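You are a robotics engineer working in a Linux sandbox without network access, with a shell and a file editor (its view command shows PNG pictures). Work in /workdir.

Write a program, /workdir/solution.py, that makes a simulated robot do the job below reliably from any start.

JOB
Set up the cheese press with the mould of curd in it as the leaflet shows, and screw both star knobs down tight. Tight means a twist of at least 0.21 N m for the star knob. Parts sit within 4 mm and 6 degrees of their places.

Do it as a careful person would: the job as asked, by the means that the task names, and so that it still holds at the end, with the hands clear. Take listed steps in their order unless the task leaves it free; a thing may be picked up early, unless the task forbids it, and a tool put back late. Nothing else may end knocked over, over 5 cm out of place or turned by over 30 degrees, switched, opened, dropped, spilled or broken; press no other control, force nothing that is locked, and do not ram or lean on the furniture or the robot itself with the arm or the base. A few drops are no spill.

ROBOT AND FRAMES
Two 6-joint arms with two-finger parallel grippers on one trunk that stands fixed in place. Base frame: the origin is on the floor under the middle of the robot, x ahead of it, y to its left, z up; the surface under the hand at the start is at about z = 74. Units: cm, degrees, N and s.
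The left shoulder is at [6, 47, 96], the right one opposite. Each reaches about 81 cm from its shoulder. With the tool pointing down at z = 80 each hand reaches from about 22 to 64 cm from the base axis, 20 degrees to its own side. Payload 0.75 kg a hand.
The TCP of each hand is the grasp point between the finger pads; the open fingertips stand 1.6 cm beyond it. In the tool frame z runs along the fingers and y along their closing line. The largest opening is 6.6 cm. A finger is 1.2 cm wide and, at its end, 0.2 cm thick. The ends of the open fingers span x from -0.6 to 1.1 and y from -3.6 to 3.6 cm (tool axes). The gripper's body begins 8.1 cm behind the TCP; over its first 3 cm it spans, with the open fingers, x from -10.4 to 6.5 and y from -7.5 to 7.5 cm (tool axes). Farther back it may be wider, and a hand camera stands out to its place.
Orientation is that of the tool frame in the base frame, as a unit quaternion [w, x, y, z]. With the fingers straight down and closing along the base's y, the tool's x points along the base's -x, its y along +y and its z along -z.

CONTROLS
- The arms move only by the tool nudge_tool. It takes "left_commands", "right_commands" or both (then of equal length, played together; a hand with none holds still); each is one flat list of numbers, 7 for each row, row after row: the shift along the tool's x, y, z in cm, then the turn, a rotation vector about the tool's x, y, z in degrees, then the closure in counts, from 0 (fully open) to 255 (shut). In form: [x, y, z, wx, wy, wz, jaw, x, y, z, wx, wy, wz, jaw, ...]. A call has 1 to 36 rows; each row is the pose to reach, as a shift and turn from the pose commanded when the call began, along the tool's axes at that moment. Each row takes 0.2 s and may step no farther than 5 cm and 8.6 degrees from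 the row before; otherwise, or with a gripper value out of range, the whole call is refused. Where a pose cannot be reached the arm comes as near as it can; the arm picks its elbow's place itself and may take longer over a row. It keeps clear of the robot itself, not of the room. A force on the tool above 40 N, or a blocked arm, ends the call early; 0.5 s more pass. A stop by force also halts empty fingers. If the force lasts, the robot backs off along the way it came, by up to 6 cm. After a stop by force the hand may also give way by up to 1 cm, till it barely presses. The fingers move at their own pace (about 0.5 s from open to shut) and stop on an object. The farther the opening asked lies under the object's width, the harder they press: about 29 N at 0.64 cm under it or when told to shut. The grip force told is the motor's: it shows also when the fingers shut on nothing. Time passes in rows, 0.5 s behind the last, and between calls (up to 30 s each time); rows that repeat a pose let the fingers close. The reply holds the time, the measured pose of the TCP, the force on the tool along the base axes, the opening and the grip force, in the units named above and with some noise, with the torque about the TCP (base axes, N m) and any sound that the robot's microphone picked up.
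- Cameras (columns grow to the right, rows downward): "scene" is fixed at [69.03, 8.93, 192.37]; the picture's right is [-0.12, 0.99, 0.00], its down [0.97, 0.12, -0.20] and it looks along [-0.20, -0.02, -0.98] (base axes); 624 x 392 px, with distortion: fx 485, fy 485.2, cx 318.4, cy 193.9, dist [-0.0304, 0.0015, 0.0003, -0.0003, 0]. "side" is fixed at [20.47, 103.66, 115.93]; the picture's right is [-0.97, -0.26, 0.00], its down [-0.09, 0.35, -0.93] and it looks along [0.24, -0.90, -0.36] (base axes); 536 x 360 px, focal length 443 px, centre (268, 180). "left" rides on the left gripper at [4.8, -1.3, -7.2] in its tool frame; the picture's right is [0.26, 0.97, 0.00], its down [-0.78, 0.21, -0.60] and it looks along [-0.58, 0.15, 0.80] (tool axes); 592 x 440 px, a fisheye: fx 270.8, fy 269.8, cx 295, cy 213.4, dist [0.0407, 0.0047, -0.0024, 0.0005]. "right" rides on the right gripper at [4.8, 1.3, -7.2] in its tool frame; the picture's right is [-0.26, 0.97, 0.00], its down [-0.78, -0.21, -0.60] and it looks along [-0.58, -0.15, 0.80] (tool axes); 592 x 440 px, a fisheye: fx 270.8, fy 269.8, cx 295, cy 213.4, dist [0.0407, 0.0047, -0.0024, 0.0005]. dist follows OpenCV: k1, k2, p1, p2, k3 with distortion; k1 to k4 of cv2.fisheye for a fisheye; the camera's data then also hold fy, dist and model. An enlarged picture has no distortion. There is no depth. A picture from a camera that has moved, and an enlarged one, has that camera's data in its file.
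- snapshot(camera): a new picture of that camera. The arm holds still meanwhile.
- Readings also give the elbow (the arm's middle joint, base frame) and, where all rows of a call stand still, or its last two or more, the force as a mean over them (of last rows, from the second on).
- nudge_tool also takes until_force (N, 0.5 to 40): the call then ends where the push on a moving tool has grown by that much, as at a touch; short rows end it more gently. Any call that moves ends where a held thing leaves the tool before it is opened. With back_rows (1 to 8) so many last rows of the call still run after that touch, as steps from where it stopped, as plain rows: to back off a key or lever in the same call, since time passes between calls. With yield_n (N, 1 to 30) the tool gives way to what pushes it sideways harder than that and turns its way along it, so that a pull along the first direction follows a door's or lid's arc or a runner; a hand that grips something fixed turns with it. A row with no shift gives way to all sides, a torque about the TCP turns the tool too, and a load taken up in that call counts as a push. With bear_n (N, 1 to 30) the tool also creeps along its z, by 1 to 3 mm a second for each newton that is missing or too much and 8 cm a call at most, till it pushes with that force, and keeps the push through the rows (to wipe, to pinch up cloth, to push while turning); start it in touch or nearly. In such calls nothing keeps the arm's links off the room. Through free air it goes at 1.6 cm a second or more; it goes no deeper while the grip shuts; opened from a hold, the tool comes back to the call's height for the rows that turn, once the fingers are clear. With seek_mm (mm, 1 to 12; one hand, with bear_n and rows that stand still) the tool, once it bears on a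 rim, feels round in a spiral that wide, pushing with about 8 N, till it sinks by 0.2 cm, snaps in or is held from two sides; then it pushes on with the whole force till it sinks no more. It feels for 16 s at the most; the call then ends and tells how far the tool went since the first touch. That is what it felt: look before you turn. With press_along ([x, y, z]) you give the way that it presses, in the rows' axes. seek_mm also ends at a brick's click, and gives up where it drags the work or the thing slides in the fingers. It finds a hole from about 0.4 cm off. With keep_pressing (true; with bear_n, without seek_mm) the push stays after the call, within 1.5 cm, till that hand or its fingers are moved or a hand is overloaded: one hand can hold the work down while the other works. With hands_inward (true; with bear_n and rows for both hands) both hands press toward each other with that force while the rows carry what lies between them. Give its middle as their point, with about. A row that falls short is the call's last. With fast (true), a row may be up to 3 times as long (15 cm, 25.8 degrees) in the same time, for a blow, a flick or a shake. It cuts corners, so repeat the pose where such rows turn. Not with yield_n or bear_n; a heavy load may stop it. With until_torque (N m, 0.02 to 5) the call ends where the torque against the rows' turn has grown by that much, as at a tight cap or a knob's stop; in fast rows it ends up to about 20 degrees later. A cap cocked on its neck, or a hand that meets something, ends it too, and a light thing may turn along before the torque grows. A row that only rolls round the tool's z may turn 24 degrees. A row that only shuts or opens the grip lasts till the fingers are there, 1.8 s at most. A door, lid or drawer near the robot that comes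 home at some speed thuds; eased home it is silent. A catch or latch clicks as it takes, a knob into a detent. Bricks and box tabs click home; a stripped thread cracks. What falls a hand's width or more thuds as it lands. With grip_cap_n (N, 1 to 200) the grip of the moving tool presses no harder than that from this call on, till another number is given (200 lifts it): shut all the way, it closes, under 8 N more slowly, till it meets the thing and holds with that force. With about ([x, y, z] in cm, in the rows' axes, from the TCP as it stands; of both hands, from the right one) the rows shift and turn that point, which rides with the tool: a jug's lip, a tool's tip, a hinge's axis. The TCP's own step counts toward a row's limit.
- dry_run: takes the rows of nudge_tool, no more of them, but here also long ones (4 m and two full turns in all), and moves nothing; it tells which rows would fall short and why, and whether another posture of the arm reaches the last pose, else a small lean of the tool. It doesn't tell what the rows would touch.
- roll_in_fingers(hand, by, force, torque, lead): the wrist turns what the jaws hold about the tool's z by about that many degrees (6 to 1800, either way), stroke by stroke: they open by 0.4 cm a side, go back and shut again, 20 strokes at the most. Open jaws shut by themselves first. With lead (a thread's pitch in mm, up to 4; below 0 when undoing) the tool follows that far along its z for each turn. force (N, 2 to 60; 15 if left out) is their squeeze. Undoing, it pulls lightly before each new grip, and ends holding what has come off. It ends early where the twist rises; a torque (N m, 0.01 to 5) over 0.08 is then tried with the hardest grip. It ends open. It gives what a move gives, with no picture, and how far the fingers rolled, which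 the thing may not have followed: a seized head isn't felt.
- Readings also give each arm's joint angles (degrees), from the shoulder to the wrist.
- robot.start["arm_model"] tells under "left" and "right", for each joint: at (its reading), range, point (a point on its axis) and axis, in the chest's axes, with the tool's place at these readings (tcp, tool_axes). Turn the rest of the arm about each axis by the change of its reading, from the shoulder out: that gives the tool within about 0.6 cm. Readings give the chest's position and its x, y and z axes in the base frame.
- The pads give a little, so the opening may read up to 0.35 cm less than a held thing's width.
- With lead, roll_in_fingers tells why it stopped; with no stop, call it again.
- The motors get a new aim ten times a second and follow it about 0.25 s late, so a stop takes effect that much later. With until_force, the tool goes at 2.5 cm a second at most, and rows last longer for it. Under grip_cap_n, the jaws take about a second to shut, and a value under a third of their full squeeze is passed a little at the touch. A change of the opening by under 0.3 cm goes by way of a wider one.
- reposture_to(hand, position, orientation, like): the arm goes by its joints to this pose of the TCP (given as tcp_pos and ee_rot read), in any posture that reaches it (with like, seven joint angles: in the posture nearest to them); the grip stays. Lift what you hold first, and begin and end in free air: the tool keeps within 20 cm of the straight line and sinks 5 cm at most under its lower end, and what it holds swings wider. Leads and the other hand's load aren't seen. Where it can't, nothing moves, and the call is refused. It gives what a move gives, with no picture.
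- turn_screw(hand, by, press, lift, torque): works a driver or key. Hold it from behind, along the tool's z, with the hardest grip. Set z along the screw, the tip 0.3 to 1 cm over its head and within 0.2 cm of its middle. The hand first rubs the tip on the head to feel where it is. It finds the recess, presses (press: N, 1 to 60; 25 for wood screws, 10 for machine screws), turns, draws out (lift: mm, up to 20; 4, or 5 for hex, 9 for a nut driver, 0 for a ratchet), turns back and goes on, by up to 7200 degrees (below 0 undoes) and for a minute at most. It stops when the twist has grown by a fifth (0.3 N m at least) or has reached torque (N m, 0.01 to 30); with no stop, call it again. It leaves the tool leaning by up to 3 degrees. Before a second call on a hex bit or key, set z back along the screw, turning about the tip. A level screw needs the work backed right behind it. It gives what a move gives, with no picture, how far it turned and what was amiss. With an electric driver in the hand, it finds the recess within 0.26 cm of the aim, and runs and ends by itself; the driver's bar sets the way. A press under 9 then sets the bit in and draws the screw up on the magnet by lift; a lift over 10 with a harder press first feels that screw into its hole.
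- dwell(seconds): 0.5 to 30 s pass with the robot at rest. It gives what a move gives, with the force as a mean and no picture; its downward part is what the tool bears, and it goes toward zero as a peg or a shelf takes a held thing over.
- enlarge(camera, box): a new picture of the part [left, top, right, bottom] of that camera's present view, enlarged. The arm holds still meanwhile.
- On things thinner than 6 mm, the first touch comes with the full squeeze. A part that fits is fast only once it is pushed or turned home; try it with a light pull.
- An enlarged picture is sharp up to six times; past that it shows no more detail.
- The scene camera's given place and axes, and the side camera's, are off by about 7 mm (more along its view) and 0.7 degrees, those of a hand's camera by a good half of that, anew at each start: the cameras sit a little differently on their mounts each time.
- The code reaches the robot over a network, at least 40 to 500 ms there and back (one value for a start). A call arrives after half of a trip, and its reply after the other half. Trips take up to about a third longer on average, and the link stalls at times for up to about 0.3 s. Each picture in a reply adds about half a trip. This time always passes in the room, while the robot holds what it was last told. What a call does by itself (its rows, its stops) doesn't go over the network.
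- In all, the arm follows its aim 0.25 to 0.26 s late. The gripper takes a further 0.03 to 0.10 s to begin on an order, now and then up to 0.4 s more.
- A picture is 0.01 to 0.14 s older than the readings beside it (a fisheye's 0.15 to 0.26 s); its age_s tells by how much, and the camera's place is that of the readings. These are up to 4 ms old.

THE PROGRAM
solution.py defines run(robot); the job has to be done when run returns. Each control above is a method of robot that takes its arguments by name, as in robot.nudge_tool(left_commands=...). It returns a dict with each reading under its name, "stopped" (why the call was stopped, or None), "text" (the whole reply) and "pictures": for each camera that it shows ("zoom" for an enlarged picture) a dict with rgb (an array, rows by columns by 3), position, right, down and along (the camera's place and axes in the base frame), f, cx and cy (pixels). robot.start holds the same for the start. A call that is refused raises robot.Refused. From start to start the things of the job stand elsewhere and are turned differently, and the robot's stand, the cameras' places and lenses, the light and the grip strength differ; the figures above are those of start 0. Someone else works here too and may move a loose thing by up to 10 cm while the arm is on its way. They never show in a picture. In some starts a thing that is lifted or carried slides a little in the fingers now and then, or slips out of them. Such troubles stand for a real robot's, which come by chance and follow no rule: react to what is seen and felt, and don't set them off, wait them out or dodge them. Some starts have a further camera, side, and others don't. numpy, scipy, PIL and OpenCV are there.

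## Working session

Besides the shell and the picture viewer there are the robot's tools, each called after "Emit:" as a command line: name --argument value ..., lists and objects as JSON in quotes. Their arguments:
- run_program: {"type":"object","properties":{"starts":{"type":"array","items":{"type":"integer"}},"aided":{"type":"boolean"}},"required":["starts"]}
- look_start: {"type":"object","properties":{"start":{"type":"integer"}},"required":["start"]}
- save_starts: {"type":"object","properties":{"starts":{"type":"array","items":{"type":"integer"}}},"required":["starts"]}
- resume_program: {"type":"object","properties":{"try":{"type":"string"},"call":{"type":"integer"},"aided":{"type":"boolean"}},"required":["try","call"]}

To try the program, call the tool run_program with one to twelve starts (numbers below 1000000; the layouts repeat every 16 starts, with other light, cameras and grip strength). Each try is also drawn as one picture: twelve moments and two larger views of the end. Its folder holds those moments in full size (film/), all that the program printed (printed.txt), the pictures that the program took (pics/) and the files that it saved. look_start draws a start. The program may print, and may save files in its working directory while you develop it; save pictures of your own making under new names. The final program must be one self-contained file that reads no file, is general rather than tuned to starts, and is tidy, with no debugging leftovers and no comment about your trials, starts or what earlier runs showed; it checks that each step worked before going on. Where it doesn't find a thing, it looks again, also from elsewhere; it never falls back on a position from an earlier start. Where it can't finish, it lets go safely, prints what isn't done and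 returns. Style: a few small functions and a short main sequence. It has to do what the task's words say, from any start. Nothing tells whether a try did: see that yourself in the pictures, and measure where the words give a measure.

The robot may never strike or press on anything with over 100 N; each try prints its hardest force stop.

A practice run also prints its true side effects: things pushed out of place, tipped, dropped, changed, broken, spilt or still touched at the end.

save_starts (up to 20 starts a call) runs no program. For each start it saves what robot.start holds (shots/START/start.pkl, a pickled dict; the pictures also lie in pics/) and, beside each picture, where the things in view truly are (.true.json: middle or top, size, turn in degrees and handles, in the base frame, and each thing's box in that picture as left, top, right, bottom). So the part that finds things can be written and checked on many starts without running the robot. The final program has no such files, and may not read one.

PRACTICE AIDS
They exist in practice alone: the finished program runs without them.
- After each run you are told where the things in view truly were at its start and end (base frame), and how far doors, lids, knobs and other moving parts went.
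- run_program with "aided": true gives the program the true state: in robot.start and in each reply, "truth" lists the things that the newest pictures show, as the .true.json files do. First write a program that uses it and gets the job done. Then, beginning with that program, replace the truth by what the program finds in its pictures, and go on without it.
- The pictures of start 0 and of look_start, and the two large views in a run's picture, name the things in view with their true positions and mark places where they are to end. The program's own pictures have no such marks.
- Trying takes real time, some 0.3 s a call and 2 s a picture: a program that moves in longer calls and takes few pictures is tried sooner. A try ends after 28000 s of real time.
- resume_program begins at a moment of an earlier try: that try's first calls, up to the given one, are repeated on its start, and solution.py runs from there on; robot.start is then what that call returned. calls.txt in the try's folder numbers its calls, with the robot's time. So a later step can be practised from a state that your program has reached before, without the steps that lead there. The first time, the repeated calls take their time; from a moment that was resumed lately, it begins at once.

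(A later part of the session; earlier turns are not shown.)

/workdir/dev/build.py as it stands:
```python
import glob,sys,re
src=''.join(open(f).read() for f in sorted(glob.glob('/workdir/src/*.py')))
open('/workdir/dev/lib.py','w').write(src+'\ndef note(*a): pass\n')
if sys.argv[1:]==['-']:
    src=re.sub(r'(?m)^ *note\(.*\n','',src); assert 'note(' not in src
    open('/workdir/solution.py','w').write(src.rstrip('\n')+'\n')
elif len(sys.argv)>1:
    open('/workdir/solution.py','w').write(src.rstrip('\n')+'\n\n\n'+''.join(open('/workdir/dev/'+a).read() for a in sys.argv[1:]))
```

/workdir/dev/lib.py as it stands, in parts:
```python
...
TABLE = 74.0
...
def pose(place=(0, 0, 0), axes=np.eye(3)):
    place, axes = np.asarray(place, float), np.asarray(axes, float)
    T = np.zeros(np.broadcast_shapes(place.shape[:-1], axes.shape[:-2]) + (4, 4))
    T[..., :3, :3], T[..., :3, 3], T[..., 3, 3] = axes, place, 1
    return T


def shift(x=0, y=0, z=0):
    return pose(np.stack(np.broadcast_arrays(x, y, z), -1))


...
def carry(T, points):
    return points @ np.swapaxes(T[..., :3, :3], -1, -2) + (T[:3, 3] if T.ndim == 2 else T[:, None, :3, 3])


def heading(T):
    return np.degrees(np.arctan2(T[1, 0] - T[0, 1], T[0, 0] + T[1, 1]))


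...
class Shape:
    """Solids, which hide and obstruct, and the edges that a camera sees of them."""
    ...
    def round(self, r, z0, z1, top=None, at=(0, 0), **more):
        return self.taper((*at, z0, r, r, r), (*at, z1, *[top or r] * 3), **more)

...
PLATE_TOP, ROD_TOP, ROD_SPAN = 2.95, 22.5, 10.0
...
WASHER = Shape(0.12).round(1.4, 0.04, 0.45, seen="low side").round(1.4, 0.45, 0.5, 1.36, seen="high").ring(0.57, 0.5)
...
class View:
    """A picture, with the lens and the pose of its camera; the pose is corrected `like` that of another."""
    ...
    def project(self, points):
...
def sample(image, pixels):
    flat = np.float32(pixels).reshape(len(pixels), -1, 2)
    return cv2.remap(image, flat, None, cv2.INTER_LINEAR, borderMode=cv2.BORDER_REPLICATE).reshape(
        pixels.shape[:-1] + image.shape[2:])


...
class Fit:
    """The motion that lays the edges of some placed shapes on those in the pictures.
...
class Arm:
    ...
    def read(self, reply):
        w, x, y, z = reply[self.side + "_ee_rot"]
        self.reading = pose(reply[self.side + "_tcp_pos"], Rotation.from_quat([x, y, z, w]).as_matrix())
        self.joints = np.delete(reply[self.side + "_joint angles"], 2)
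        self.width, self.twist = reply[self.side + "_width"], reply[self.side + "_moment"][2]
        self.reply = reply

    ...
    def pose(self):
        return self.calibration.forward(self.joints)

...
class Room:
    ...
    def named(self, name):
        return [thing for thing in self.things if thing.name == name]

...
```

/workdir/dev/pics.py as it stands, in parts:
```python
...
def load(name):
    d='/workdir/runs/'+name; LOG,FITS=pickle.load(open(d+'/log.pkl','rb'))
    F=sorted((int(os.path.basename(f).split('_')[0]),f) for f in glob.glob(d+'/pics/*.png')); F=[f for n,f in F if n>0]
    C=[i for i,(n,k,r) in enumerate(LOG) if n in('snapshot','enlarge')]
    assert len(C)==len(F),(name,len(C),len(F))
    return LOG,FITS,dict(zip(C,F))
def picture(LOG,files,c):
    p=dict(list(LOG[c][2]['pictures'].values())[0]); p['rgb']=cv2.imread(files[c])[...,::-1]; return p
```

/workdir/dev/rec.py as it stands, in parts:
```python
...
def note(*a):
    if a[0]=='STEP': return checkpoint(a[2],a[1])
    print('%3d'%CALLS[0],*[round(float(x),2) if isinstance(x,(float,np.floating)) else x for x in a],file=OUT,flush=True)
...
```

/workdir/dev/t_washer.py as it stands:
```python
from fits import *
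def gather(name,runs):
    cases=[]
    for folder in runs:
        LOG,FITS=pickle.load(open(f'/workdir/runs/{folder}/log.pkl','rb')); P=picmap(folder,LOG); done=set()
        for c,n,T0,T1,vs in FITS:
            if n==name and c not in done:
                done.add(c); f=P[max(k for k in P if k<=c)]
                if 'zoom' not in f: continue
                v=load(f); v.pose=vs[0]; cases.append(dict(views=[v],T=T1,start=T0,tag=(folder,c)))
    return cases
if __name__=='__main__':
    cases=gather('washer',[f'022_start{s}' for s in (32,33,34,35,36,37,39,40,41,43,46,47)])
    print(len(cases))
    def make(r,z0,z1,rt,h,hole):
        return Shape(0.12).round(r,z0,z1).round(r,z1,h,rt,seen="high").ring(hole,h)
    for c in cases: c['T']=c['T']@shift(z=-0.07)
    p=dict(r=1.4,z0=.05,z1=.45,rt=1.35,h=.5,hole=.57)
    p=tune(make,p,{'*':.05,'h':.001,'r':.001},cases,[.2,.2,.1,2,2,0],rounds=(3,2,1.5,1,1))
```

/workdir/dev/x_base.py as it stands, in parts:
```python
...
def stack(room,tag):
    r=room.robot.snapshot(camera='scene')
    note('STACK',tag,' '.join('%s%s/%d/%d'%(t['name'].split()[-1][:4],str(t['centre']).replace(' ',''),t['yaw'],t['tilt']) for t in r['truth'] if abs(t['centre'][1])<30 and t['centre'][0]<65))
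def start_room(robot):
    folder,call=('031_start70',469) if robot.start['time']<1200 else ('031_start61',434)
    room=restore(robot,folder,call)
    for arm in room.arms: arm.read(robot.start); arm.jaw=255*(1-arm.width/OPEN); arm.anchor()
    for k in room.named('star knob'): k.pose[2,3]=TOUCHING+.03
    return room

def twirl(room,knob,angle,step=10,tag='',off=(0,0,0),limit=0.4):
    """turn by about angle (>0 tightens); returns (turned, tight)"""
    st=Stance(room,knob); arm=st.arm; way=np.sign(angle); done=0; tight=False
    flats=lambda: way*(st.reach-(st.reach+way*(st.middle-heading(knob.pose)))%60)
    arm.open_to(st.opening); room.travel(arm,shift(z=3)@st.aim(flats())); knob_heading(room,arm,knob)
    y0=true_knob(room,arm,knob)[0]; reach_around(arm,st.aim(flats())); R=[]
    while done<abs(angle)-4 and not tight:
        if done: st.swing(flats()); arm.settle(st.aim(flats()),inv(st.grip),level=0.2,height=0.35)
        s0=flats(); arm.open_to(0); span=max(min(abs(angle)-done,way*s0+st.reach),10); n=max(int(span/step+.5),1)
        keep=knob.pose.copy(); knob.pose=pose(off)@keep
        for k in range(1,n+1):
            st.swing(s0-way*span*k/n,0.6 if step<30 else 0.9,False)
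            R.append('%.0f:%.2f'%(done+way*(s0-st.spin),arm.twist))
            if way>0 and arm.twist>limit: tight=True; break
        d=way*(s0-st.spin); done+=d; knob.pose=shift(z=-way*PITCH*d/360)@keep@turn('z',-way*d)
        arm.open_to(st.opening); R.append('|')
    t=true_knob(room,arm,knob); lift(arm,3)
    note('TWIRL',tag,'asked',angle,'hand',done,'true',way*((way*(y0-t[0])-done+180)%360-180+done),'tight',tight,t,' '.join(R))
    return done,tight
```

View /tmp/a.png

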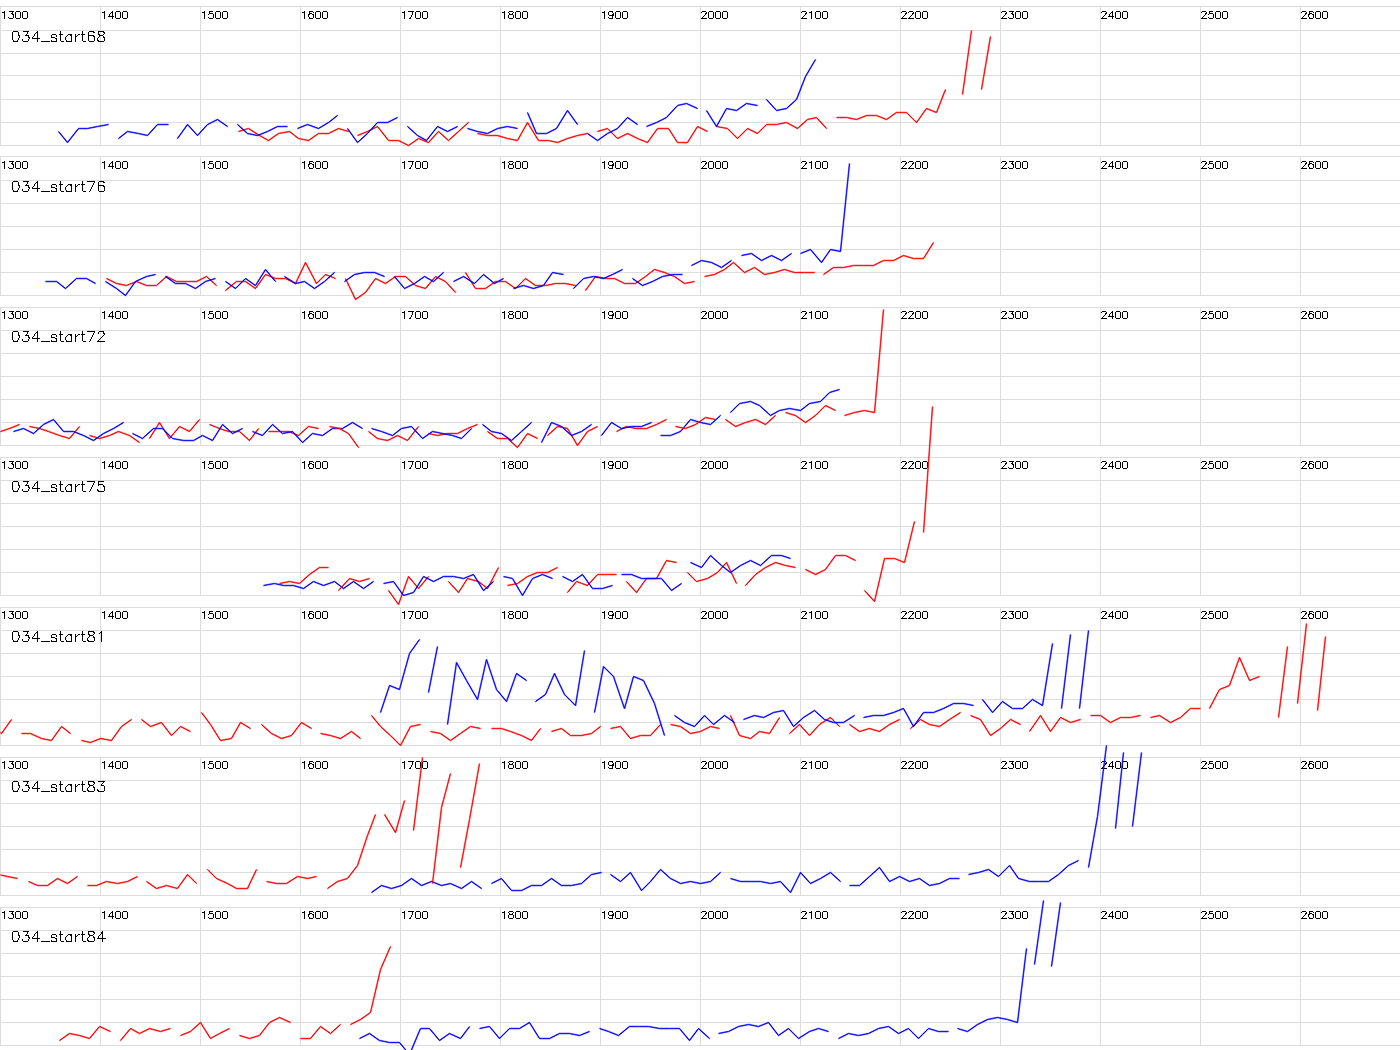

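```bash
cd /workdir; python3 - <<'E'
import re
L=open('runs/034_start81/log.txt').read().splitlines(); k=0; n=0
for l in L:
    if 'FIRM' in l:
        if k==1 and n>=1: print(l)
        n+=k; k=1-k
    elif k==1 and 1<=n<=4 and ('PROBE' in l or 'STROKE' in l or 'fit star' in l): print(l[:130])
E
```

```text
750   fit star knob match 0.93 n 129 moved [ 0.   -0.01 -0.    0.    0.   -1.14] sd [0.   0.   0.01 0.   0.   0.13]
750   fit star knob match 0.96 n 129 moved [ 0.   -0.01 -0.01  0.    0.   -1.12] sd [0.   0.   0.01 0.   0.   0.13]
750   fit star knob match 0.8 n 130 moved [ 0.   -0.01 -0.    0.    0.   18.77] sd [0.   0.   0.01 0.   0.   0.14]
750   fit star knob match 0.78 n 130 moved [  0.    -0.01  -0.01   0.     0.   -21.04] sd [0.   0.   0.01 0.   0.   0.14]
754 PROBE 47.79 0.14 3.18 [1.3, 0.3, -7.6]
755 PROBE 38.5 0.26 3.18 [2.2, 0.0, -7.4]
756 PROBE 28.38 0.24 3.12 [3.8, 2.3, -3.7]
757 PROBE 18.68 0.4 3.09 [0.6, -5.9, 4.4]
758 PROBE 9.17 0.46 3.11 [0.4, -1.4, 8.1]
758 STROKE right 0.0 62 47.81 21.62 3.11 0.46 68.1 [-0.18  0.06 -0.02]
763   fit star knob match 0.21 n 130 moved [-0.03  0.05 -0.02  0.    0.    6.86] sd [0.01 0.   0.02 0.   0.   0.25]
763   fit star knob match 0.91 n 133 moved [ 0.05 -0.03 -0.01  0.    0.   18.64] sd [0.   0.   0.01 0.   0.   0.13]
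763   fit star knob match 0.33 n 130 moved [ -0.01  -0.02   0.03   0.     0.   -18.61] sd [0.01 0.   0.02 0.   0.   0.23]
763   fit star knob match 0.94 n 131 moved [ 0.05 -0.03 -0.    0.    0.   -1.34] sd [0.   0.   0.01 0.   0.   0.13]
763 FIRM True False 47.81 29.15
834   fit star knob match 0.9 n 129 moved [-0.03  0.03 -0.01  0.    0.    0.01] sd [0.   0.   0.01 0.   0.   0.14]
834   fit star knob match 0.92 n 129 moved [-0.03  0.03 -0.    0.    0.   -0.03] sd [0.   0.   0.01 0.   0.   0.13]
834   fit star knob match 0.27 n 128 moved [ 0.01 -0.    0.11  0.    0.    4.91] sd [0.01 0.   0.02 0.   0.   0.25]
834   fit star knob match 0.91 n 129 moved [ -0.03   0.03  -0.01   0.     0.   -20.01] sd [0.   0.   0.01 0.   0.   0.14]
838 PROBE 18.55 0.23 3.11 [4.4, 5.8, 0.3]
839 PROBE 9.55 0.43 3.1 [6.9, 4.6, 0.5]
839 STROKE right 0.0 62 18.29 21.59 3.1 0.43 68.2 [-0.15  0.03 -0.1 ]
844   fit star knob match 0.23 n 130 moved [-0.05 -0.01 -0.03  0.    0.    5.38] sd [0.01 0.   0.02 0.   0.   0.26]
844   fit star knob match 0.89 n 133 moved [ 0.05 -0.03 -0.    0.    0.   17.22] sd [0.   0.   0.01 0.   0.   0.13]
844   fit star knob match 0.28 n 129 moved [ -0.02  -0.03  -0.11   0.     0.   -15.32] sd [0.01 0.   0.02 0.   0.   0.25]
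844   fit star knob match 0.94 n 133 moved [ 0.05 -0.03 -0.    0.    0.   -2.7 ] sd [0.   0.   0.01 0.   0.   0.13]
844 FIRM True True 18.29 0.99
900   fit star knob match 0.89 n 129 moved [-0.03  0.03  0.06  0.    0.   -0.04] sd [0.   0.   0.01 0.   0.   0.14]
900   fit star knob match 0.92 n 129 moved [-0.03  0.03  0.07  0.    0.   -0.03] sd [0.   0.   0.01 0.   0.   0.13]
900   fit star knob match 0.75 n 130 moved [-0.03  0.03  0.06  0.    0.   19.87] sd [0.   0.   0.01 0.   0.   0.14]
900   fit star knob match 0.88 n 130 moved [ -0.03   0.03   0.07   0.     0.   -20.02] sd [0.   0.   0.01 0.   0.   0.14]
904 PROBE 17.18 0.09 3.1 [2.6, 3.8, -6.4]
905 PROBE 8.16 0.36 3.1 [6.4, 7.7, 0.0]
906 PROBE -2.24 0.28 3.16 [3.1, 7.8, -1.8]
907 PROBE -12.81 0.2 3.13 [-0.8, -2.6, 0.1]
908 PROBE -21.9 0.37 3.09 [4.2, 3.5, -3.2]
909 PROBE -31.91 0.24 3.18 [2.3, -1.4, -7.1]
910 PROBE -42.49 0.19 3.17 [3.7, 5.5, 1.6]
911 PROBE -51.98 0.31 3.08 [5.0, 6.1, -6.5]
912 PROBE -61.78 0.28 3.15 [2.8, 3.0, 2.0]
912 STROKE right 0.0 62 88.59 21.64 3.15 0.28 69.3 [0.11 0.   0.1 ]
916 PROBE 49.11 0.19 3.19 [5.5, 5.7, -0.5]
917 PROBE 39.08 0.22 3.07 [0.2, -0.8, 2.9]
918 PROBE 29.59 0.31 3.15 [5.3, 6.7, -1.1]
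919 PROBE 19.28 0.22 3.21 [-4.2, -5.2, 0.4]
920 PROBE 8.97 0.17 3.1 [1.3, -1.9, 7.4]
921 PROBE -0.43 0.41 3.15 [4.9, 3.6, -1.2]
921 STROKE right 0.0 62 58.65 21.61 3.15 0.41 68.3 [-0.13  0.02  0.06]
926   fit star knob match 0.18 n 130 moved [-0.05 -0.03  0.    0.    0.   -0.43] sd [0.01 0.01 0.02 0.   0.   0.31]
926   fit star knob match 0.81 n 133 moved [ 0.03  0.01  0.06  0.    0.   22.95] sd [0.   0.   0.01 0.   0.   0.14]
926   fit star knob match 0.32 n 130 moved [ -0.01  -0.03  -0.05   0.     0.   -12.37] sd [0.01 0.   0.02 0.   0.   0.24]
926   fit star knob match 0.93 n 132 moved [0.03 0.01 0.07 0.   0.   2.98] sd [0.   0.   0.01 0.   0.   0.13]
926 FIRM True True 147.23 4.25
953   fit star knob match 0.91 n 130 moved [-0.03  0.03 -0.04  0.    0.    0.11] sd [0.   0.   0.01 0.   0.   0.14]
953   fit star knob match 0.92 n 130 moved [-0.03  0.03 -0.04  0.    0.    0.1 ] sd [0.   0.   0.01 0.   0.   0.13]
953   fit star knob match 0.25 n 128 moved [-0.06  0.03 -0.03  0.    0.    2.52] sd [0.01 0.   0.02 0.   0.   0.28]
953   fit star knob match 0.31 n 133 moved [  0.02  -0.01   0.07   0.     0.   -13.42] sd [0.01 0.   0.02 0.   0.   0.27]
959 PROBE 12.86 0.14 3.12 [3.8, 8.7, 0.2]
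960 PROBE 3.76 0.34 3.12 [4.3, 8.5, 0.1]
961 PROBE -6.42 0.3 3.18 [4.7, 7.3, -0.9]
962 PROBE -16.83 0.16 3.14 [3.3, 7.0, -0.2]
963 PROBE -26.22 0.3 3.1 [2.0, 6.6, -4.1]
964 PROBE -36.31 0.28 3.18 [-0.7, 0.8, 5.6]
965 PROBE -46.89 0.18 3.13 [5.9, 10.4, 1.3]
966 PROBE -56.9 0.04 3.13 [6.2, 9.1, -0.2]
966 STROKE right 0.0 62 79.57 21.62 3.13 0.04 69.3 [ 0.15 -0.07  0.15]
970 PROBE -6.82 0.13 3.12 [4.4, 4.3, 0.3]
971 PROBE -17.01 0.1 3.12 [3.2, 1.6, -4.6]
972 PROBE -26.8 0.08 3.12 [5.4, 2.0, 11.5]
973 PROBE -36.99 0.13 3.12 [0.3, -3.1, 7.0]
974 PROBE -46.58 0.09 3.12 [-0.9, -4.3, 12.9]
975 PROBE -56.89 0.13 3.12 [4.0, 3.0, 1.7]
976 PROBE -66.89 0.1 3.12 [2.2, 0.7, -2.4]
976 STROKE right 0.0 62 69.99 21.59 3.12 0.1 70.0 [-0.02  0.25  0.08]
980 PROBE 43.6 0.11 3.12 [7.4, 7.5, 1.5]
981 PROBE 33.29 0.13 3.12 [3.9, 2.3, 4.9]
982 PROBE 23.59 0.12 3.12 [-2.5, -8.0, -0.1]
983 PROBE 13.38 0.14 3.12 [5.3, 3.3, 13.7]
984 PROBE 3.59 0.15 3.12 [8.0, 5.4, 1.1]
985 PROBE -6.3 0.08 3.12 [8.0, 5.8, 0.6]
986 PROBE -16.2 0.12 3.12 [6.7, 4.8, 1.1]
987 PROBE -26.69 0.15 3.12 [2.6, 0.7, -3.6]
988 PROBE -36.68 0.11 3.12 [4.1, 2.3, 13.2]
989 PROBE -46.58 0.1 3.12 [1.3, -2.5, 9.4]
990 PROBE -56.59 0.1 3.12 [4.4, 3.3, 1.6]
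991 PROBE -66.69 0.13 3.12 [3.5, 1.5, 1.1]
991 STROKE right 0.0 62 119.8 21.57 3.12 0.13 69.6 [-0.03  0.24  0.1 ]
995 PROBE 43.71 0.12 3.11 [6.7, 8.2, 1.4]
996 PROBE 33.7 0.13 3.11 [-1.3, -6.4, 0.1]
997 PROBE 23.59 0.13 3.11 [3.4, 1.1, 7.2]
998 PROBE 13.69 0.14 3.11 [6.4, 4.9, 0.6]
999 PROBE 3.69 0.16 3.11 [7.9, 7.0, 1.5]
1000 PROBE -6.39 0.08 3.11 [10.7, 6.7, 0.3]
1001 PROBE -16.18 0.14 3.11 [7.6, 5.2, -3.2]
1002 PROBE -26.3 0.14 3.11 [2.0, 0.7, 12.9]
1003 PROBE -36.19 0.16 3.11 [2.5, 0.5, -2.7]
1004 PROBE -46.48 0.18 3.11 [1.3, -2.5, 10.0]
1005 PROBE -56.29 0.18 3.11 [3.9, 1.9, 0.8]
1006 PROBE -66.39 0.17 3.11 [4.9, 3.1, 1.5]
1006 STROKE right 0.0 62 119.7 21.53 3.11 0.17 69.9 [-0.02  0.25  0.04]
1010 PROBE 44.5 0.2 3.11 [6.6, 8.1, 2.0]
1011 PROBE 34.39 0.14 3.11 [7.8, 8.0, -1.3]
1012 PROBE 24.49 0.19 3.11 [-0.7, -4.8, 3.6]
1013 PROBE 14.39 0.16 3.11 [7.1, 5.8, 0.9]
1014 PROBE 4.59 0.16 3.11 [5.6, 5.1, 0.4]
1015 PROBE -5.52 0.2 3.11 [6.8, 6.9, -0.9]
1016 PROBE -15.61 0.17 3.11 [0.8, -3.5, -0.8]
1017 PROBE -24.7 0.44 3.11 [4.9, 2.9, 12.5]
1017 STROKE right 0.0 62 78.31 21.48 3.11 0.44 68.9 [-0.12  0.16  0.04]
1022   fit star knob match 0.23 n 130 moved [-0.01  0.06  0.01  0.    0.    5.04] sd [0.01 0.01 0.02 0.   0.   0.26]
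1022   fit star knob match 0.38 n 133 moved [-0.01 -0.03  0.11  0.    0.   13.88] sd [0.01 0.   0.02 0.   0.   0.22]
1022   fit star knob match 0.32 n 130 moved [  0.01  -0.05   0.03   0.     0.   -17.67] sd [0.   0.01 0.02 0.   0.   0.24]
1022   fit star knob match 0.93 n 134 moved [ 0.07 -0.09  0.02  0.    0.   -2.3 ] sd [0.   0.   0.01 0.   0.   0.13]
1022 FIRM True False 467.37 29.67
1057 FIRM True True 18.38 -0.01
1087 FIRM True True 18.48 -0.02
```

```bash
cd /workdir; cat dev/t_washer2.py dev/pics.py; ls runs/034_start83/pics | wc -l; ls runs/031_start70/pics | wc -l; ls runs/026_start55/pics | wc -l;  ls runs/022_start32/pics | wc -l; ls runs/034_start83 | head -30
```

```text
from t_washer import *
cases=gather('washer',[f'022_start{s}' for s in (32,33,34,35,36,37,39,40,41,43,46,47)])
S=lambda:Shape(0.12)
M={'A':(WASHER,0),
 'B':(S().round(1.4,.05,.45).round(1.4,.45,.5,1.35,seen="high").ring(.57,.5),.07),
 'B2':(S().round(1.4,.03,.45).round(1.4,.45,.5,1.35,seen="high").ring(.57,.5),.07),
 'C':(S().round(1.4,.04,.45,seen="low side").round(1.4,.45,.5,1.36,seen="high").ring(.57,.5),.07),
 'D':(S().round(1.395,.02,.48).ring(.57,.5),.07),
 'E':(S().round(1.4,.04,.45).round(1.4,.45,.5,1.35,seen="high").ring(.57,.5).ring(.47,.4),.07)}
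R={}
for k,(sh,dz) in M.items():
    out=[]
    for c in cases:
        T0=c['start']@shift(z=-dz); v=c['views'][0]; res=[]
        for d in (np.zeros(6),[.08,.05,.05,.5,-.5,0],[-.08,-.05,-.05,-.5,.5,0]):
            T=T0@motion(d); f=Fit([(sh,T)],[.12,.12,.2,1.5,1.5,0],T,[v]); res.append([f.match,*(f.pose@shift(z=.2+dz))[:3,3]])
        res=np.array(res); ray=unit(v.pose[:3,3]-T0[:3,3])
        out.append([np.degrees(np.arcsin(ray@T0[:3,2])),res[:,0].mean(),norm(res[:,1:].std(0)),((res[:,1:].mean(0)-(c['start']@shift(z=.2))[:3,3])@ray),res[:,3].mean()-c['start'][2,3]-.2])
    R[k]=o=np.array(out)
    print(k,' | '.join('%d-%d n%d match %.2f scatter %.3f depth %.2f+-%.2f dz %.2f'%(a,b,m.sum(),*o[m,1:3].mean(0),o[m,3].mean(),o[m,3].std(),o[m,4].mean()) for a,b in((0,25),(25,45),(45,90)) for m in [(o[:,0]>a)&(o[:,0]<=b)]))
import glob,pickle,os,cv2,numpy as np
def load(name):
    d='/workdir/runs/'+name; LOG,FITS=pickle.load(open(d+'/log.pkl','rb'))
    F=sorted((int(os.path.basename(f).split('_')[0]),f) for f in glob.glob(d+'/pics/*.png')); F=[f for n,f in F if n>0]
    C=[i for i,(n,k,r) in enumerate(LOG) if n in('snapshot','enlarge')]
    assert len(C)==len(F),(name,len(C),len(F))
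    return LOG,FITS,dict(zip(C,F))
def picture(LOG,files,c):
    p=dict(list(LOG[c][2]['pictures'].values())[0]); p['rgb']=cv2.imread(files[c])[...,::-1]; return p
336
354
308
312
calls.txt
film
film.png
log.pkl
log.txt
map.npy
pics
printed.txt
solution.py
state137.pkl
state169.pkl
state209.pkl
state284.pkl
state323.pkl
state33.pkl
state356.pkl
state384.pkl
state415.pkl
state444.pkl
state475.pkl
state61.pkl
state94.pkl
```

```bash
cd /workdir; cat dev/t_washer.py | head -30; grep -n "class View" -A45 src/d_vision.py src/a_geometry.py | head -90; sed -n 1,27p src/c_parts.py; grep -n "def look" -A32 src/h_room.py
```

```text
from fits import *
def gather(name,runs):
    cases=[]
    for folder in runs:
        LOG,FITS=pickle.load(open(f'/workdir/runs/{folder}/log.pkl','rb')); P=picmap(folder,LOG); done=set()
        for c,n,T0,T1,vs in FITS:
            if n==name and c not in done:
                done.add(c); f=P[max(k for k in P if k<=c)]
                if 'zoom' not in f: continue
                v=load(f); v.pose=vs[0]; cases.append(dict(views=[v],T=T1,start=T0,tag=(folder,c)))
    return cases
if __name__=='__main__':
    cases=gather('washer',[f'022_start{s}' for s in (32,33,34,35,36,37,39,40,41,43,46,47)])
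    print(len(cases))
    def make(r,z0,z1,rt,h,hole):
        return Shape(0.12).round(r,z0,z1).round(r,z1,h,rt,seen="high").ring(hole,h)
    for c in cases: c['T']=c['T']@shift(z=-0.07)
    p=dict(r=1.4,z0=.05,z1=.45,rt=1.35,h=.5,hole=.57)
    p=tune(make,p,{'*':.05,'h':.001,'r':.001},cases,[.2,.2,.1,2,2,0],rounds=(3,2,1.5,1,1))
src/d_vision.py:7:class View:
src/d_vision.py-8-    """A picture, with the lens and the pose of its camera; the pose is corrected `like` that of another."""
src/d_vision.py-9-
src/d_vision.py-10-    def __init__(self, picture, like=None):
src/d_vision.py-11-        self.rgb = np.ascontiguousarray(picture["rgb"][..., :3])
src/d_vision.py-12-        axes = np.array([picture["right"], picture["down"], picture["along"]]).T
src/d_vision.py-13-        self.told = pose(picture["position"], Rotation.from_matrix(axes).as_matrix())
src/d_vision.py-14-        self.pose = like.pose @ inv(like.told) @ self.told if like else self.told
src/d_vision.py-15-        self.focal = np.array([picture["f"], picture.get("fy", picture["f"])])
src/d_vision.py-16-        self.centre = np.array([picture["cx"], picture["cy"]])
src/d_vision.py-17-        self.fisheye = picture.get("model") == "fisheye"
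src/d_vision.py-18-        self.dist = picture.get("dist", [0] * 5)
src/d_vision.py-19-        self.size = np.array(self.rgb.shape[1::-1])
src/d_vision.py-20-
src/d_vision.py-21-    def project(self, points):
src/d_vision.py-22-        X, k = (points - self.pose[:3, 3]) @ self.pose[:3, :3], self.dist
src/d_vision.py-23-        if self.fisheye:
src/d_vision.py-24-            r = np.hypot(X[..., :1], X[..., 1:2])
src/d_vision.py-25-            t = np.arctan2(r, X[..., 2:])
src/d_vision.py-26-            xy = X[..., :2] * t * np.polyval([*k[3::-1], 1], np.minimum(t * t, 2.5)) / np.maximum(r, 1e-9)
src/d_vision.py-27-        else:
src/d_vision.py-28-            xy = X[..., :2] / np.maximum(X[..., 2:], 1e-3)
src/d_vision.py-29-            r2 = (xy * xy).sum(-1, keepdims=True)
src/d_vision.py-30-            skew = np.array([k[3], k[2]])
src/d_vision.py-31-            xy = xy * (np.polyval([k[4], k[1], k[0], 1], np.minimum(r2, 2)) + 2 * (xy @ skew)[..., None]) + r2 * skew
src/d_vision.py-32-        return xy * self.focal + self.centre
src/d_vision.py-33-
src/d_vision.py-34-    def shows(self, pixels, border=3):
src/d_vision.py-35-        inside = np.all((pixels > border) & (pixels < self.size - 1 - border), -1)
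src/d_vision.py-36-        return inside & (norm(pixels - self.centre, axis=-1) < 1.15 * self.focal[0]) if self.fisheye else inside
src/d_vision.py-37-
src/d_vision.py-38-    def frame(self, points, border=4):
src/d_vision.py-39-        """The box of the picture that holds these points."""
src/d_vision.py-40-        pixels = self.project(points)
src/d_vision.py-41-        box = np.r_[pixels.min(0) - border, pixels.max(0) + border]
src/d_vision.py-42-        return np.clip(box, 0, np.tile(self.size, 2)).astype(int).tolist()
src/d_vision.py-43-
src/d_vision.py-44-
src/d_vision.py-45-def sample(image, pixels):
src/d_vision.py-46-    flat = np.float32(pixels).reshape(len(pixels), -1, 2)
src/d_vision.py-47-    return cv2.remap(image, flat, None, cv2.INTER_LINEAR, borderMode=cv2.BORDER_REPLICATE).reshape(
src/d_vision.py-48-        pixels.shape[:-1] + image.shape[2:])
src/d_vision.py-49-
src/d_vision.py-50-
src/d_vision.py-51-# ---------------------------------------------------------------- fitting shapes to pictures
src/d_vision.py-52-
# ---------------------------------------------------------------- the parts; x is the long side, z = 0 the foot

PLATE_TOP, ROD_TOP, ROD_SPAN = 2.95, 22.5, 10.0
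SIDES = (-1, 1)


def base_shape():
    shape = Shape(0.4).box(12.97, 7.97, 0.4, PLATE_TOP, 0.2)
    for k in SIDES:
        at = (k * ROD_SPAN, 0)
        shape.round(0.89, PLATE_TOP, 3.4, at=at, seen="high side").round(0.37, 3.4, ROD_TOP - 0.1, at=at, seen="side")
        shape.round(0.37, ROD_TOP - 0.1, ROD_TOP, 0.31, at=at, seen="high")
        for at in ((4 * k, 5.95), (4 * k, -5.95), (7.45 * k, 0)):
            shape.round(0.4, PLATE_TOP, 3.6, at=at, seen="side").round(0.4, 3.6, 4.15, 0.12, at=at, seen="side high")
    return shape


def grid_shape():
    shape = Shape(0.4).box(6.55, 5.05, 0, 0.7)
    for k in SIDES:
        shape.box(0.22, 1.5, 0.7, 4.18, at=(5.88 * k, 0), seen="high side")
        for at in ((3.25 * k, 3.25), (3.25 * k, -3.25)):
            shape.round(0.4, 0.7, 1.4, at=at, seen="side").round(0.4, 1.4, 2.1, 0.1, at=at, seen="")
    for k in range(-4, 5, 2):
        shape.outline(1.1 * k, 0, 0.7, 0.195, 4.0, 0)
    return shape

125:    def look_around(self, arm):
126-        """Surveys the table from a few postures high over it, which also teach the errors of the arm."""
127-        k, surveys = np.sign(arm.linkage.shoulder[1]), []
128-        for x, y, z, yaw, lean in LOOKOUTS:
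129-            self.travel(arm, tool((x, k * y, z), k * yaw, lean))
130-            surveys.append(Survey([self.look(arm)]))
131-        self.park(arm)
132-        return surveys
133-
134-    def fit_mount(self, arm):
135-        """Finds from its picture of the fingers where a hand camera truly sits."""
136-        view = View(self.robot.start["pictures"][arm.side])
137-        fit = Fit([(finger_shape(arm.width), arm.reading)], [0.3, 0.3, 0.3, 0, 0, 0], arm.reading, [view])
138-        arm.mount = inv(fit.pose) @ view.pose
139-
140-    def travel(self, arm, goal):
141-        for other in self.arms:
142-            if other is not arm:
143-                self.park(other)
144-        self.go(arm, arm.calibration.inverse(goal))
145-
146-    def go(self, arm, joints):
147-        if abs(joints - arm.joints).max() > 3:
148-            path = route(arm, joints, round(arm.width + 0.1, 1), self.obstacles(arm), arm.load)
149-            if not arm.follow(path, 0.7 if arm.load else 0.9):
150-                raise Trouble("the arm was stopped on its way")
151-
152-    def park(self, arm):
153-        k = np.sign(arm.linkage.shoulder[1])
154-        self.go(arm, arm.linkage.inverse(tool((30, k * 70, 108), k * 44)))
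155-
156-    def hiding(self, arm, things):
157-        """What, near a hand, may hide these things from a camera."""
--
164:    def look(self, arm, at_press=False):
165-        """Takes a picture with the hand camera and learns from it where the hand truly is."""
166-        arm.rest()
167-        view = View(self.robot.snapshot(camera=arm.side)["pictures"][arm.side])
168-        view.pose = arm.pose @ arm.mount
169-        known = len(arm.calibration.joints) > 2
170-        covariance = self.map.locate(view, rough=False) if known else None
171-        if covariance is None:
172-            covariance = self.map.locate(view, rough=True)
173-        if at_press:
174-            covariance = self.fit_press(arm, view, np.diag([0.3] * 3 + [0.6] * 3) ** 2 if covariance is None else covariance)
175-        if covariance is not None:
176-            noise = np.sqrt(np.diag(covariance).reshape(2, 3).mean(1)).repeat(3) + ([0.01] * 3 + [0.03] * 3)
177-            arm.calibration.add(arm.joints, view.pose @ inv(arm.mount), noise)
178-        view.pose = arm.pose @ arm.mount
179-        return view
180-
181-    def fit_press(self, arm, view, covariance):
182-        """Refines the pose of a view by what it shows of the base; gives its new covariance."""
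183-        spread = 2 * covariance + np.diag([0.05] * 3 + [0.03] * 3) ** 2
184-        fit = Fit([(BASE, self.base.pose)], spread, pose(view.pose[:3, 3]), [view], self.hiding(arm, [self.base]))
185-        view.pose = inv(fit.change) @ view.pose
186-        return fit.covariance
187-
188-    def close_up(self, arm, view, thing):
189-        """An enlarged part of the view if the thing is small, else the view."""
190-        points = carry(thing.pose, thing.shape.points)
191-        if thing.kind.radius > 3 or not view.shows(view.project(points)).all():
192-            return view
193-        return self.zoom(arm.side, view, np.r_[points + 0.4, points - 0.4])
194-
195-    def measure(self, arm, view, thing, *spreads, **options):
196-        """Corrects the pose of a thing by a view of the hand camera; tells whether it was nearly right."""
```

```bash
cd /workdir; python3 dev/build.py >/dev/null; cat > dev/t_ecc.py <<'E'
import sys; sys.path.insert(0,'/workdir/dev')
from lib import *
import pics, pickle, re
ROD=Shape(0.06).round(0.37,ROD_TOP-0.9,ROD_TOP-0.1,seen="side").round(0.37,ROD_TOP-0.1,ROD_TOP,0.31,seen="high")
S={('031_start61',1),('031_start68',1),('031_start70',1),('034_start81',1),('034_start83',0),('034_start84',0)}
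import glob,os
tiles=[]; out=[]
for name in sorted(os.path.basename(d) for d in glob.glob('/workdir/runs/03[14]_*')):
    LOG,FITS,files=pics.load(name)
    W=[f for f in FITS if f[1]=='washer' and abs(f[3][2,3]-TABLE-20.95)<0.5 and abs(f[2][2,3]-TABLE-20.95)<0.3]
    B=[f for f in FITS if f[1]=='base']
    last={}
    for f in W:
        b=[x for x in B if x[0]<=f[0]][-1][2]
        last[int(np.sign((inv(b)@f[3])[0,3]))]=(f,b)
    for side,(f,b) in sorted(last.items()):
        c=max(k for k in files if k<=f[0]); v=View(pics.picture(LOG,files,c)); v.pose=f[4][0]
        r=Fit([(ROD,b@shift(x=side*10))],[.15,.15,0.001,0,0,0],b@shift(x=side*10),[v]); rod=r.pose
        T0=rod@shift(z=20.95)
        best=max((Fit([(WASHER,T0@shift(*d,0))],[.15,.15,.02,0,0,0],T0,[v]) for d in [(0,0),(.12,0),(-.12,0),(0,.12),(0,-.12)]),key=lambda x:x.match)
        e=(inv(rod)@best.pose)[:2,3]
        g=np.stack(np.meshgrid(np.linspace(-1.6,1.6,140),np.linspace(1.6,-1.6,140)),-1); P=carry(rod,np.dstack([g,0*g[...,:1]+21.45]).reshape(-1,3)).reshape(140,140,3)
        t=sample(v.rgb,v.project(P))[...,::-1].copy(); cv2.circle(t,(70,70),int(.4*140/3.2),(0,255,0))
        k=(side+1)//2; tag='S' if (name,k) in S else ''
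        cv2.putText(t,name[1:3]+name[-3:]+' %d %s'%(k,tag),(2,12),0,.45,(0,0,255)); tiles.append(t)
        print(name,k,tag or '-','yaw %4.0f'%heading(b),'ecc',np.round(e,2),'r %.2f'%norm(e),'az %4.0f'%np.degrees(np.arctan2(e[1],e[0])),'m %.2f %.2f'%(r.match,best.match),'c',c)
while len(tiles)%8: tiles.append(0*tiles[0])
cv2.imwrite('/tmp/a.png',np.vstack([np.hstack(tiles[i:i+8]) for i in range(0,len(tiles),8)]))
E
cd dev && python3 t_ecc.py
```

```text
031_start59 0 - yaw  158 ecc [-0.02  0.04] r 0.05 az  112 m 0.55 0.78 c 350
031_start59 1 - yaw  158 ecc [ 0.04 -0.04] r 0.05 az  -47 m 0.77 0.79 c 403
031_start61 0 - yaw   14 ecc [ 0.03 -0.02] r 0.04 az  -31 m 0.60 0.72 c 346
031_start61 1 S yaw   14 ecc [ 0. -0.] r 0.00 az  -29 m 0.51 0.81 c 377
031_start64 0 - yaw   85 ecc [0.02 0.07] r 0.07 az   78 m 0.51 0.81 c 375
031_start64 1 - yaw   85 ecc [-0.03  0.13] r 0.14 az  101 m 0.52 0.73 c 450
031_start65 0 - yaw    5 ecc [ 0.05 -0.1 ] r 0.12 az  -63 m 0.58 0.62 c 344
031_start65 1 - yaw    5 ecc [-0.01 -0.02] r 0.02 az -113 m 0.69 0.51 c 378
031_start66 0 - yaw   91 ecc [ 0.01 -0.07] r 0.07 az  -79 m 0.62 0.67 c 384
031_start66 1 - yaw   91 ecc [-0.06  0.18] r 0.19 az  108 m 0.59 0.78 c 419
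031_start67 0 - yaw   12 ecc [ 0.05 -0.01] r 0.05 az   -6 m 0.62 0.77 c 380
031_start67 1 - yaw   12 ecc [-0.04 -0.08] r 0.09 az -119 m 0.54 0.77 c 409
031_start68 0 - yaw   -1 ecc [-0.03  0.13] r 0.14 az  101 m 0.60 0.72 c 362
031_start68 1 S yaw   -1 ecc [-0.05 -0.06] r 0.08 az -131 m 0.54 0.75 c 394
031_start70 0 - yaw  162 ecc [-0.11  0.01] r 0.11 az  177 m 0.70 0.48 c 363
031_start70 1 S yaw  162 ecc [0.07 0.1 ] r 0.12 az   56 m 0.58 0.73 c 399
031_start71 0 - yaw   35 ecc [0.09 0.11] r 0.14 az   50 m 0.59 0.69 c 392
031_start71 1 - yaw   35 ecc [-0.04 -0.03] r 0.05 az -145 m 0.52 0.79 c 431
031_start73 0 - yaw   81 ecc [0.11 0.02] r 0.11 az   10 m 0.64 0.73 c 352
031_start73 1 - yaw   81 ecc [ 0.01 -0.1 ] r 0.10 az  -83 m 0.61 0.80 c 385
031_start74 0 - yaw   84 ecc [-0.01 -0.05] r 0.05 az  -99 m 0.52 0.68 c 411
031_start74 1 - yaw   84 ecc [ 0.01 -0.03] r 0.03 az  -76 m 0.58 0.82 c 457
031_start79 0 - yaw    2 ecc [-0.07 -0.13] r 0.15 az -119 m 0.54 0.81 c 373
031_start79 1 - yaw    2 ecc [-0.02 -0.06] r 0.06 az -111 m 0.59 0.77 c 438
034_start68 0 - yaw   -1 ecc [-0.02  0.14] r 0.14 az   98 m 0.56 0.58 c 389
034_start68 1 - yaw   -1 ecc [0.02 0.02] r 0.03 az   41 m 0.60 0.59 c 433
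034_start69 0 - yaw   10 ecc [0.01 0.07] r 0.07 az   82 m 0.59 0.67 c 393
034_start69 1 - yaw   10 ecc [0.02 0.07] r 0.07 az   73 m 0.59 0.68 c 425
034_start72 0 - yaw   88 ecc [-0.11  0.07] r 0.13 az  149 m 0.49 0.69 c 363
034_start72 1 - yaw   88 ecc [-0.03  0.03] r 0.04 az  139 m 0.57 0.74 c 399
034_start75 0 - yaw  160 ecc [0.04 0.06] r 0.07 az   59 m 0.54 0.79 c 406
034_start75 1 - yaw  160 ecc [0.05 0.06] r 0.07 az   48 m 0.50 0.78 c 437
034_start76 0 - yaw    1 ecc [ 0.01 -0.03] r 0.04 az  -70 m 0.59 0.77 c 377
034_start76 1 - yaw    1 ecc [-0.05 -0.1 ] r 0.11 az -117 m 0.55 0.80 c 412
034_start77 0 - yaw   14 ecc [-0.03  0.02] r 0.03 az  138 m 0.63 0.74 c 386
034_start77 1 - yaw   14 ecc [-0.05 -0.02] r 0.05 az -160 m 0.58 0.75 c 421
034_start78 0 - yaw   93 ecc [ 0.05 -0.01] r 0.05 az  -15 m 0.58 0.51 c 393
034_start78 1 - yaw   93 ecc [-0.05 -0.06] r 0.08 az -128 m 0.70 0.61 c 487
034_start80 0 - yaw   85 ecc [0.04 0.05] r 0.06 az   52 m 0.48 0.77 c 397
034_start80 1 - yaw   85 ecc [-0.03  0.03] r 0.04 az  133 m 0.56 0.73 c 456
034_start81 0 - yaw    6 ecc [-0.12 -0.05] r 0.13 az -160 m 0.66 0.65 c 376
034_start81 1 S yaw    6 ecc [-0.12 -0.1 ] r 0.15 az -141 m 0.52 0.73 c 405
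034_start82 0 - yaw   92 ecc [ 0.08 -0.07] r 0.11 az  -39 m 0.55 0.69 c 372
034_start82 1 - yaw   92 ecc [0.   0.03] r 0.03 az   85 m 0.53 0.78 c 408
034_start83 0 S yaw   12 ecc [-0.04  0.08] r 0.09 az  117 m 0.62 0.74 c 384
034_start83 1 - yaw   12 ecc [-0.02  0.03] r 0.03 az  126 m 0.57 0.78 c 415
034_start84 0 S yaw   -0 ecc [-0.07  0.07] r 0.10 az  136 m 0.67 0.69 c 364
034_start84 1 - yaw   -0 ecc [-0.07  0.07] r 0.10 az  133 m 0.56 0.75 c 395
```

View /tmp/a.png

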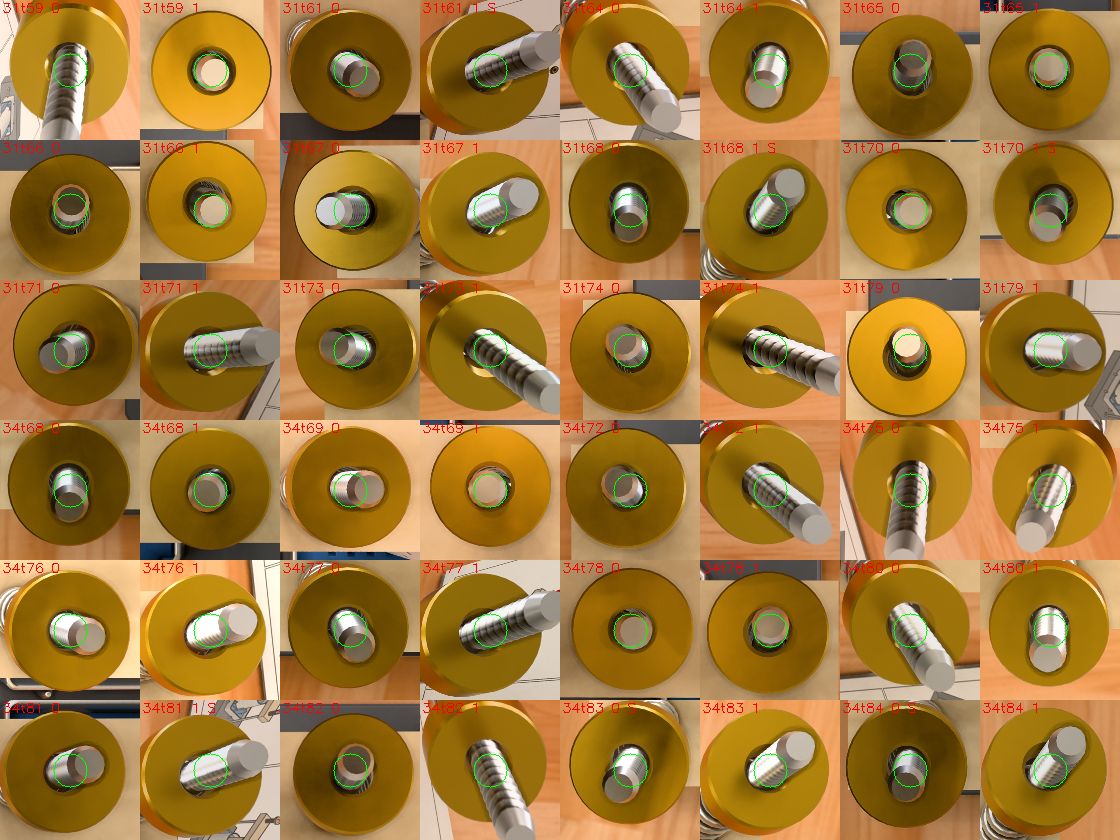

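```bash
cd /workdir; ls shots/0; python3 - <<'E'
import json,glob
f=glob.glob('/workdir/shots/0/pics/*scene*.true.json')+glob.glob('/workdir/shots/0/*scene*.true.json'); print(f)
T=json.load(open(f[0])); print(T if isinstance(T,dict) and 0 else str(T)[:900])
E
grep -n "def named" -A4 src/h_room.py; grep -n "PULL\|FIRM" runs/034_start83/log.txt | head
```

```text
pics
start.pkl
['/workdir/shots/0/pics/000_scene.true.json']
{'time_s': 0.0, 'things': [{'name': 'press base', 'centre': [51.7, 9.1, 85.2], 'size': [26.0, 16.0, 22.5], 'yaw': -95.0, 'tilt': 0, 'foot_top_z': [74.0, 96.5], 'box': [273, 182, 391, 269]}, {'name': 'whey pan', 'centre': [39.0, 34.9, 75.2], 'size': [14.0, 11.0, 2.4], 'yaw': 7.0, 'tilt': 0, 'foot_top_z': [74.0, 76.4], 'box': [418, 158, 467, 216]}, {'name': 'draining grid', 'centre': [59.7, 36.3, 76.1], 'size': [13.1, 10.1, 4.2], 'yaw': -81.0, 'tilt': 0, 'foot_top_z': [74.0, 78.2], 'box': [412, 250, 470, 295]}, {'name': 'cheese mould', 'centre': [73.1, -33.5, 77.6], 'size': [8.2, 8.2, 7.2], 'yaw': -21.0, 'tilt': 0, 'foot_top_z': [74.0, 81.2], 'box': [116, 273, 162, 310]}, {'name': 'follower', 'centre': [37.7, -28.2, 76.0], 'size': [7.2, 7.2, 4.0], 'yaw': -100.0, 'tilt': 0, 'foot_top_z': [74.0, 78.0], 'box': [178, 139, 207, 167]}, {'name': 'pressing block', 'centre': [29.5, -9.1, 76.8], 'si
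41:    def named(self, name):
42-        return [thing for thing in self.things if thing.name == name]
43-
44-    def loose(self):
45-        return [thing for thing in self.things if len(thing.kind.holds) and not thing.seated]
511:441 PULL 98.54 0.02 [7.8, 8.3, -10.6]
552:472 PULL 98.64 -0.04 [7.0, 4.7, -16.7]
712:620 FIRM False False 1616.97 -3.03
780:685 FIRM False False 1661.57 -18.43
815:711 FIRM True False 87.32 11.97
891:778 FIRM False False 478.81 -1.19
915:797 FIRM True True 18.61 1.69
972:843 FIRM True False 265.87 8.4
997:859 FIRM True True 27.97 2.57
1021:874 FIRM True True 17.61 -0.01
```

```bash
cd /workdir
python3 - <<'E'
import json
T=json.load(open('/workdir/shots/0/pics/000_scene.true.json'))
for t in T['things']: print(t['name'],t['size'],t.get('foot_top_z'),[k for k in t if k not in('name','centre','size','yaw','tilt','foot_top_z','box')])
print([k for k in T])
E
```

```text
press base [26.0, 16.0, 22.5] [74.0, 96.5] []
whey pan [14.0, 11.0, 2.4] [74.0, 76.4] []
draining grid [13.1, 10.1, 4.2] [74.0, 78.2] []
cheese mould [8.2, 8.2, 7.2] [74.0, 81.2] []
follower [7.2, 7.2, 4.0] [74.0, 78.0] []
pressing block [4.8, 4.8, 5.6] [74.0, 79.6] []
cross bar [24.0, 4.0, 2.0] [74.0, 76.0] []
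spring [1.6, 1.6, 3.2] [74.0, 77.2] []
brass washer [2.8, 2.8, 0.5] [75.8, 76.3] []
spring [1.6, 1.6, 3.2] [74.0, 77.2] []
brass washer [2.8, 2.8, 0.5] [75.8, 76.3] []
star knob [3.3, 3.3, 2.3] [74.0, 76.3] []
star knob [3.3, 3.3, 2.3] [74.0, 76.3] []
peg board [11.0, 16.0, 2.4] [74.0, 76.4] []
['time_s', 'things']
```

```bash
cd /workdir; cat > dev/x_pull.py <<'E'
def main(robot):
    room=start_room(robot); near,far=room.named('star knob')
    d,t=twirl(room,near,110,14,'near pulled up',off=(0,0,1.0),limit=0.35); note('TWIRL F',near.pose[:3,3])
    twirl(room,near,-d-60,200,'near back')
    d,t=twirl(room,far,150,14,'far pushed down',off=(0,0,-1.0),limit=0.35)
E
sed -i "s/R.append('%.0f:%.2f'%(done+way\*(s0-st.spin),arm.twist))/R.append('%.0f:%.2f(%.0f)'%(done+way*(s0-st.spin),arm.twist,arm.reply[arm.side+'_contact_force'][2]))/" dev/x_base.py; python3 dev/build.py rec.py x_base.py x_pull.py
```

```text
(no output)
```

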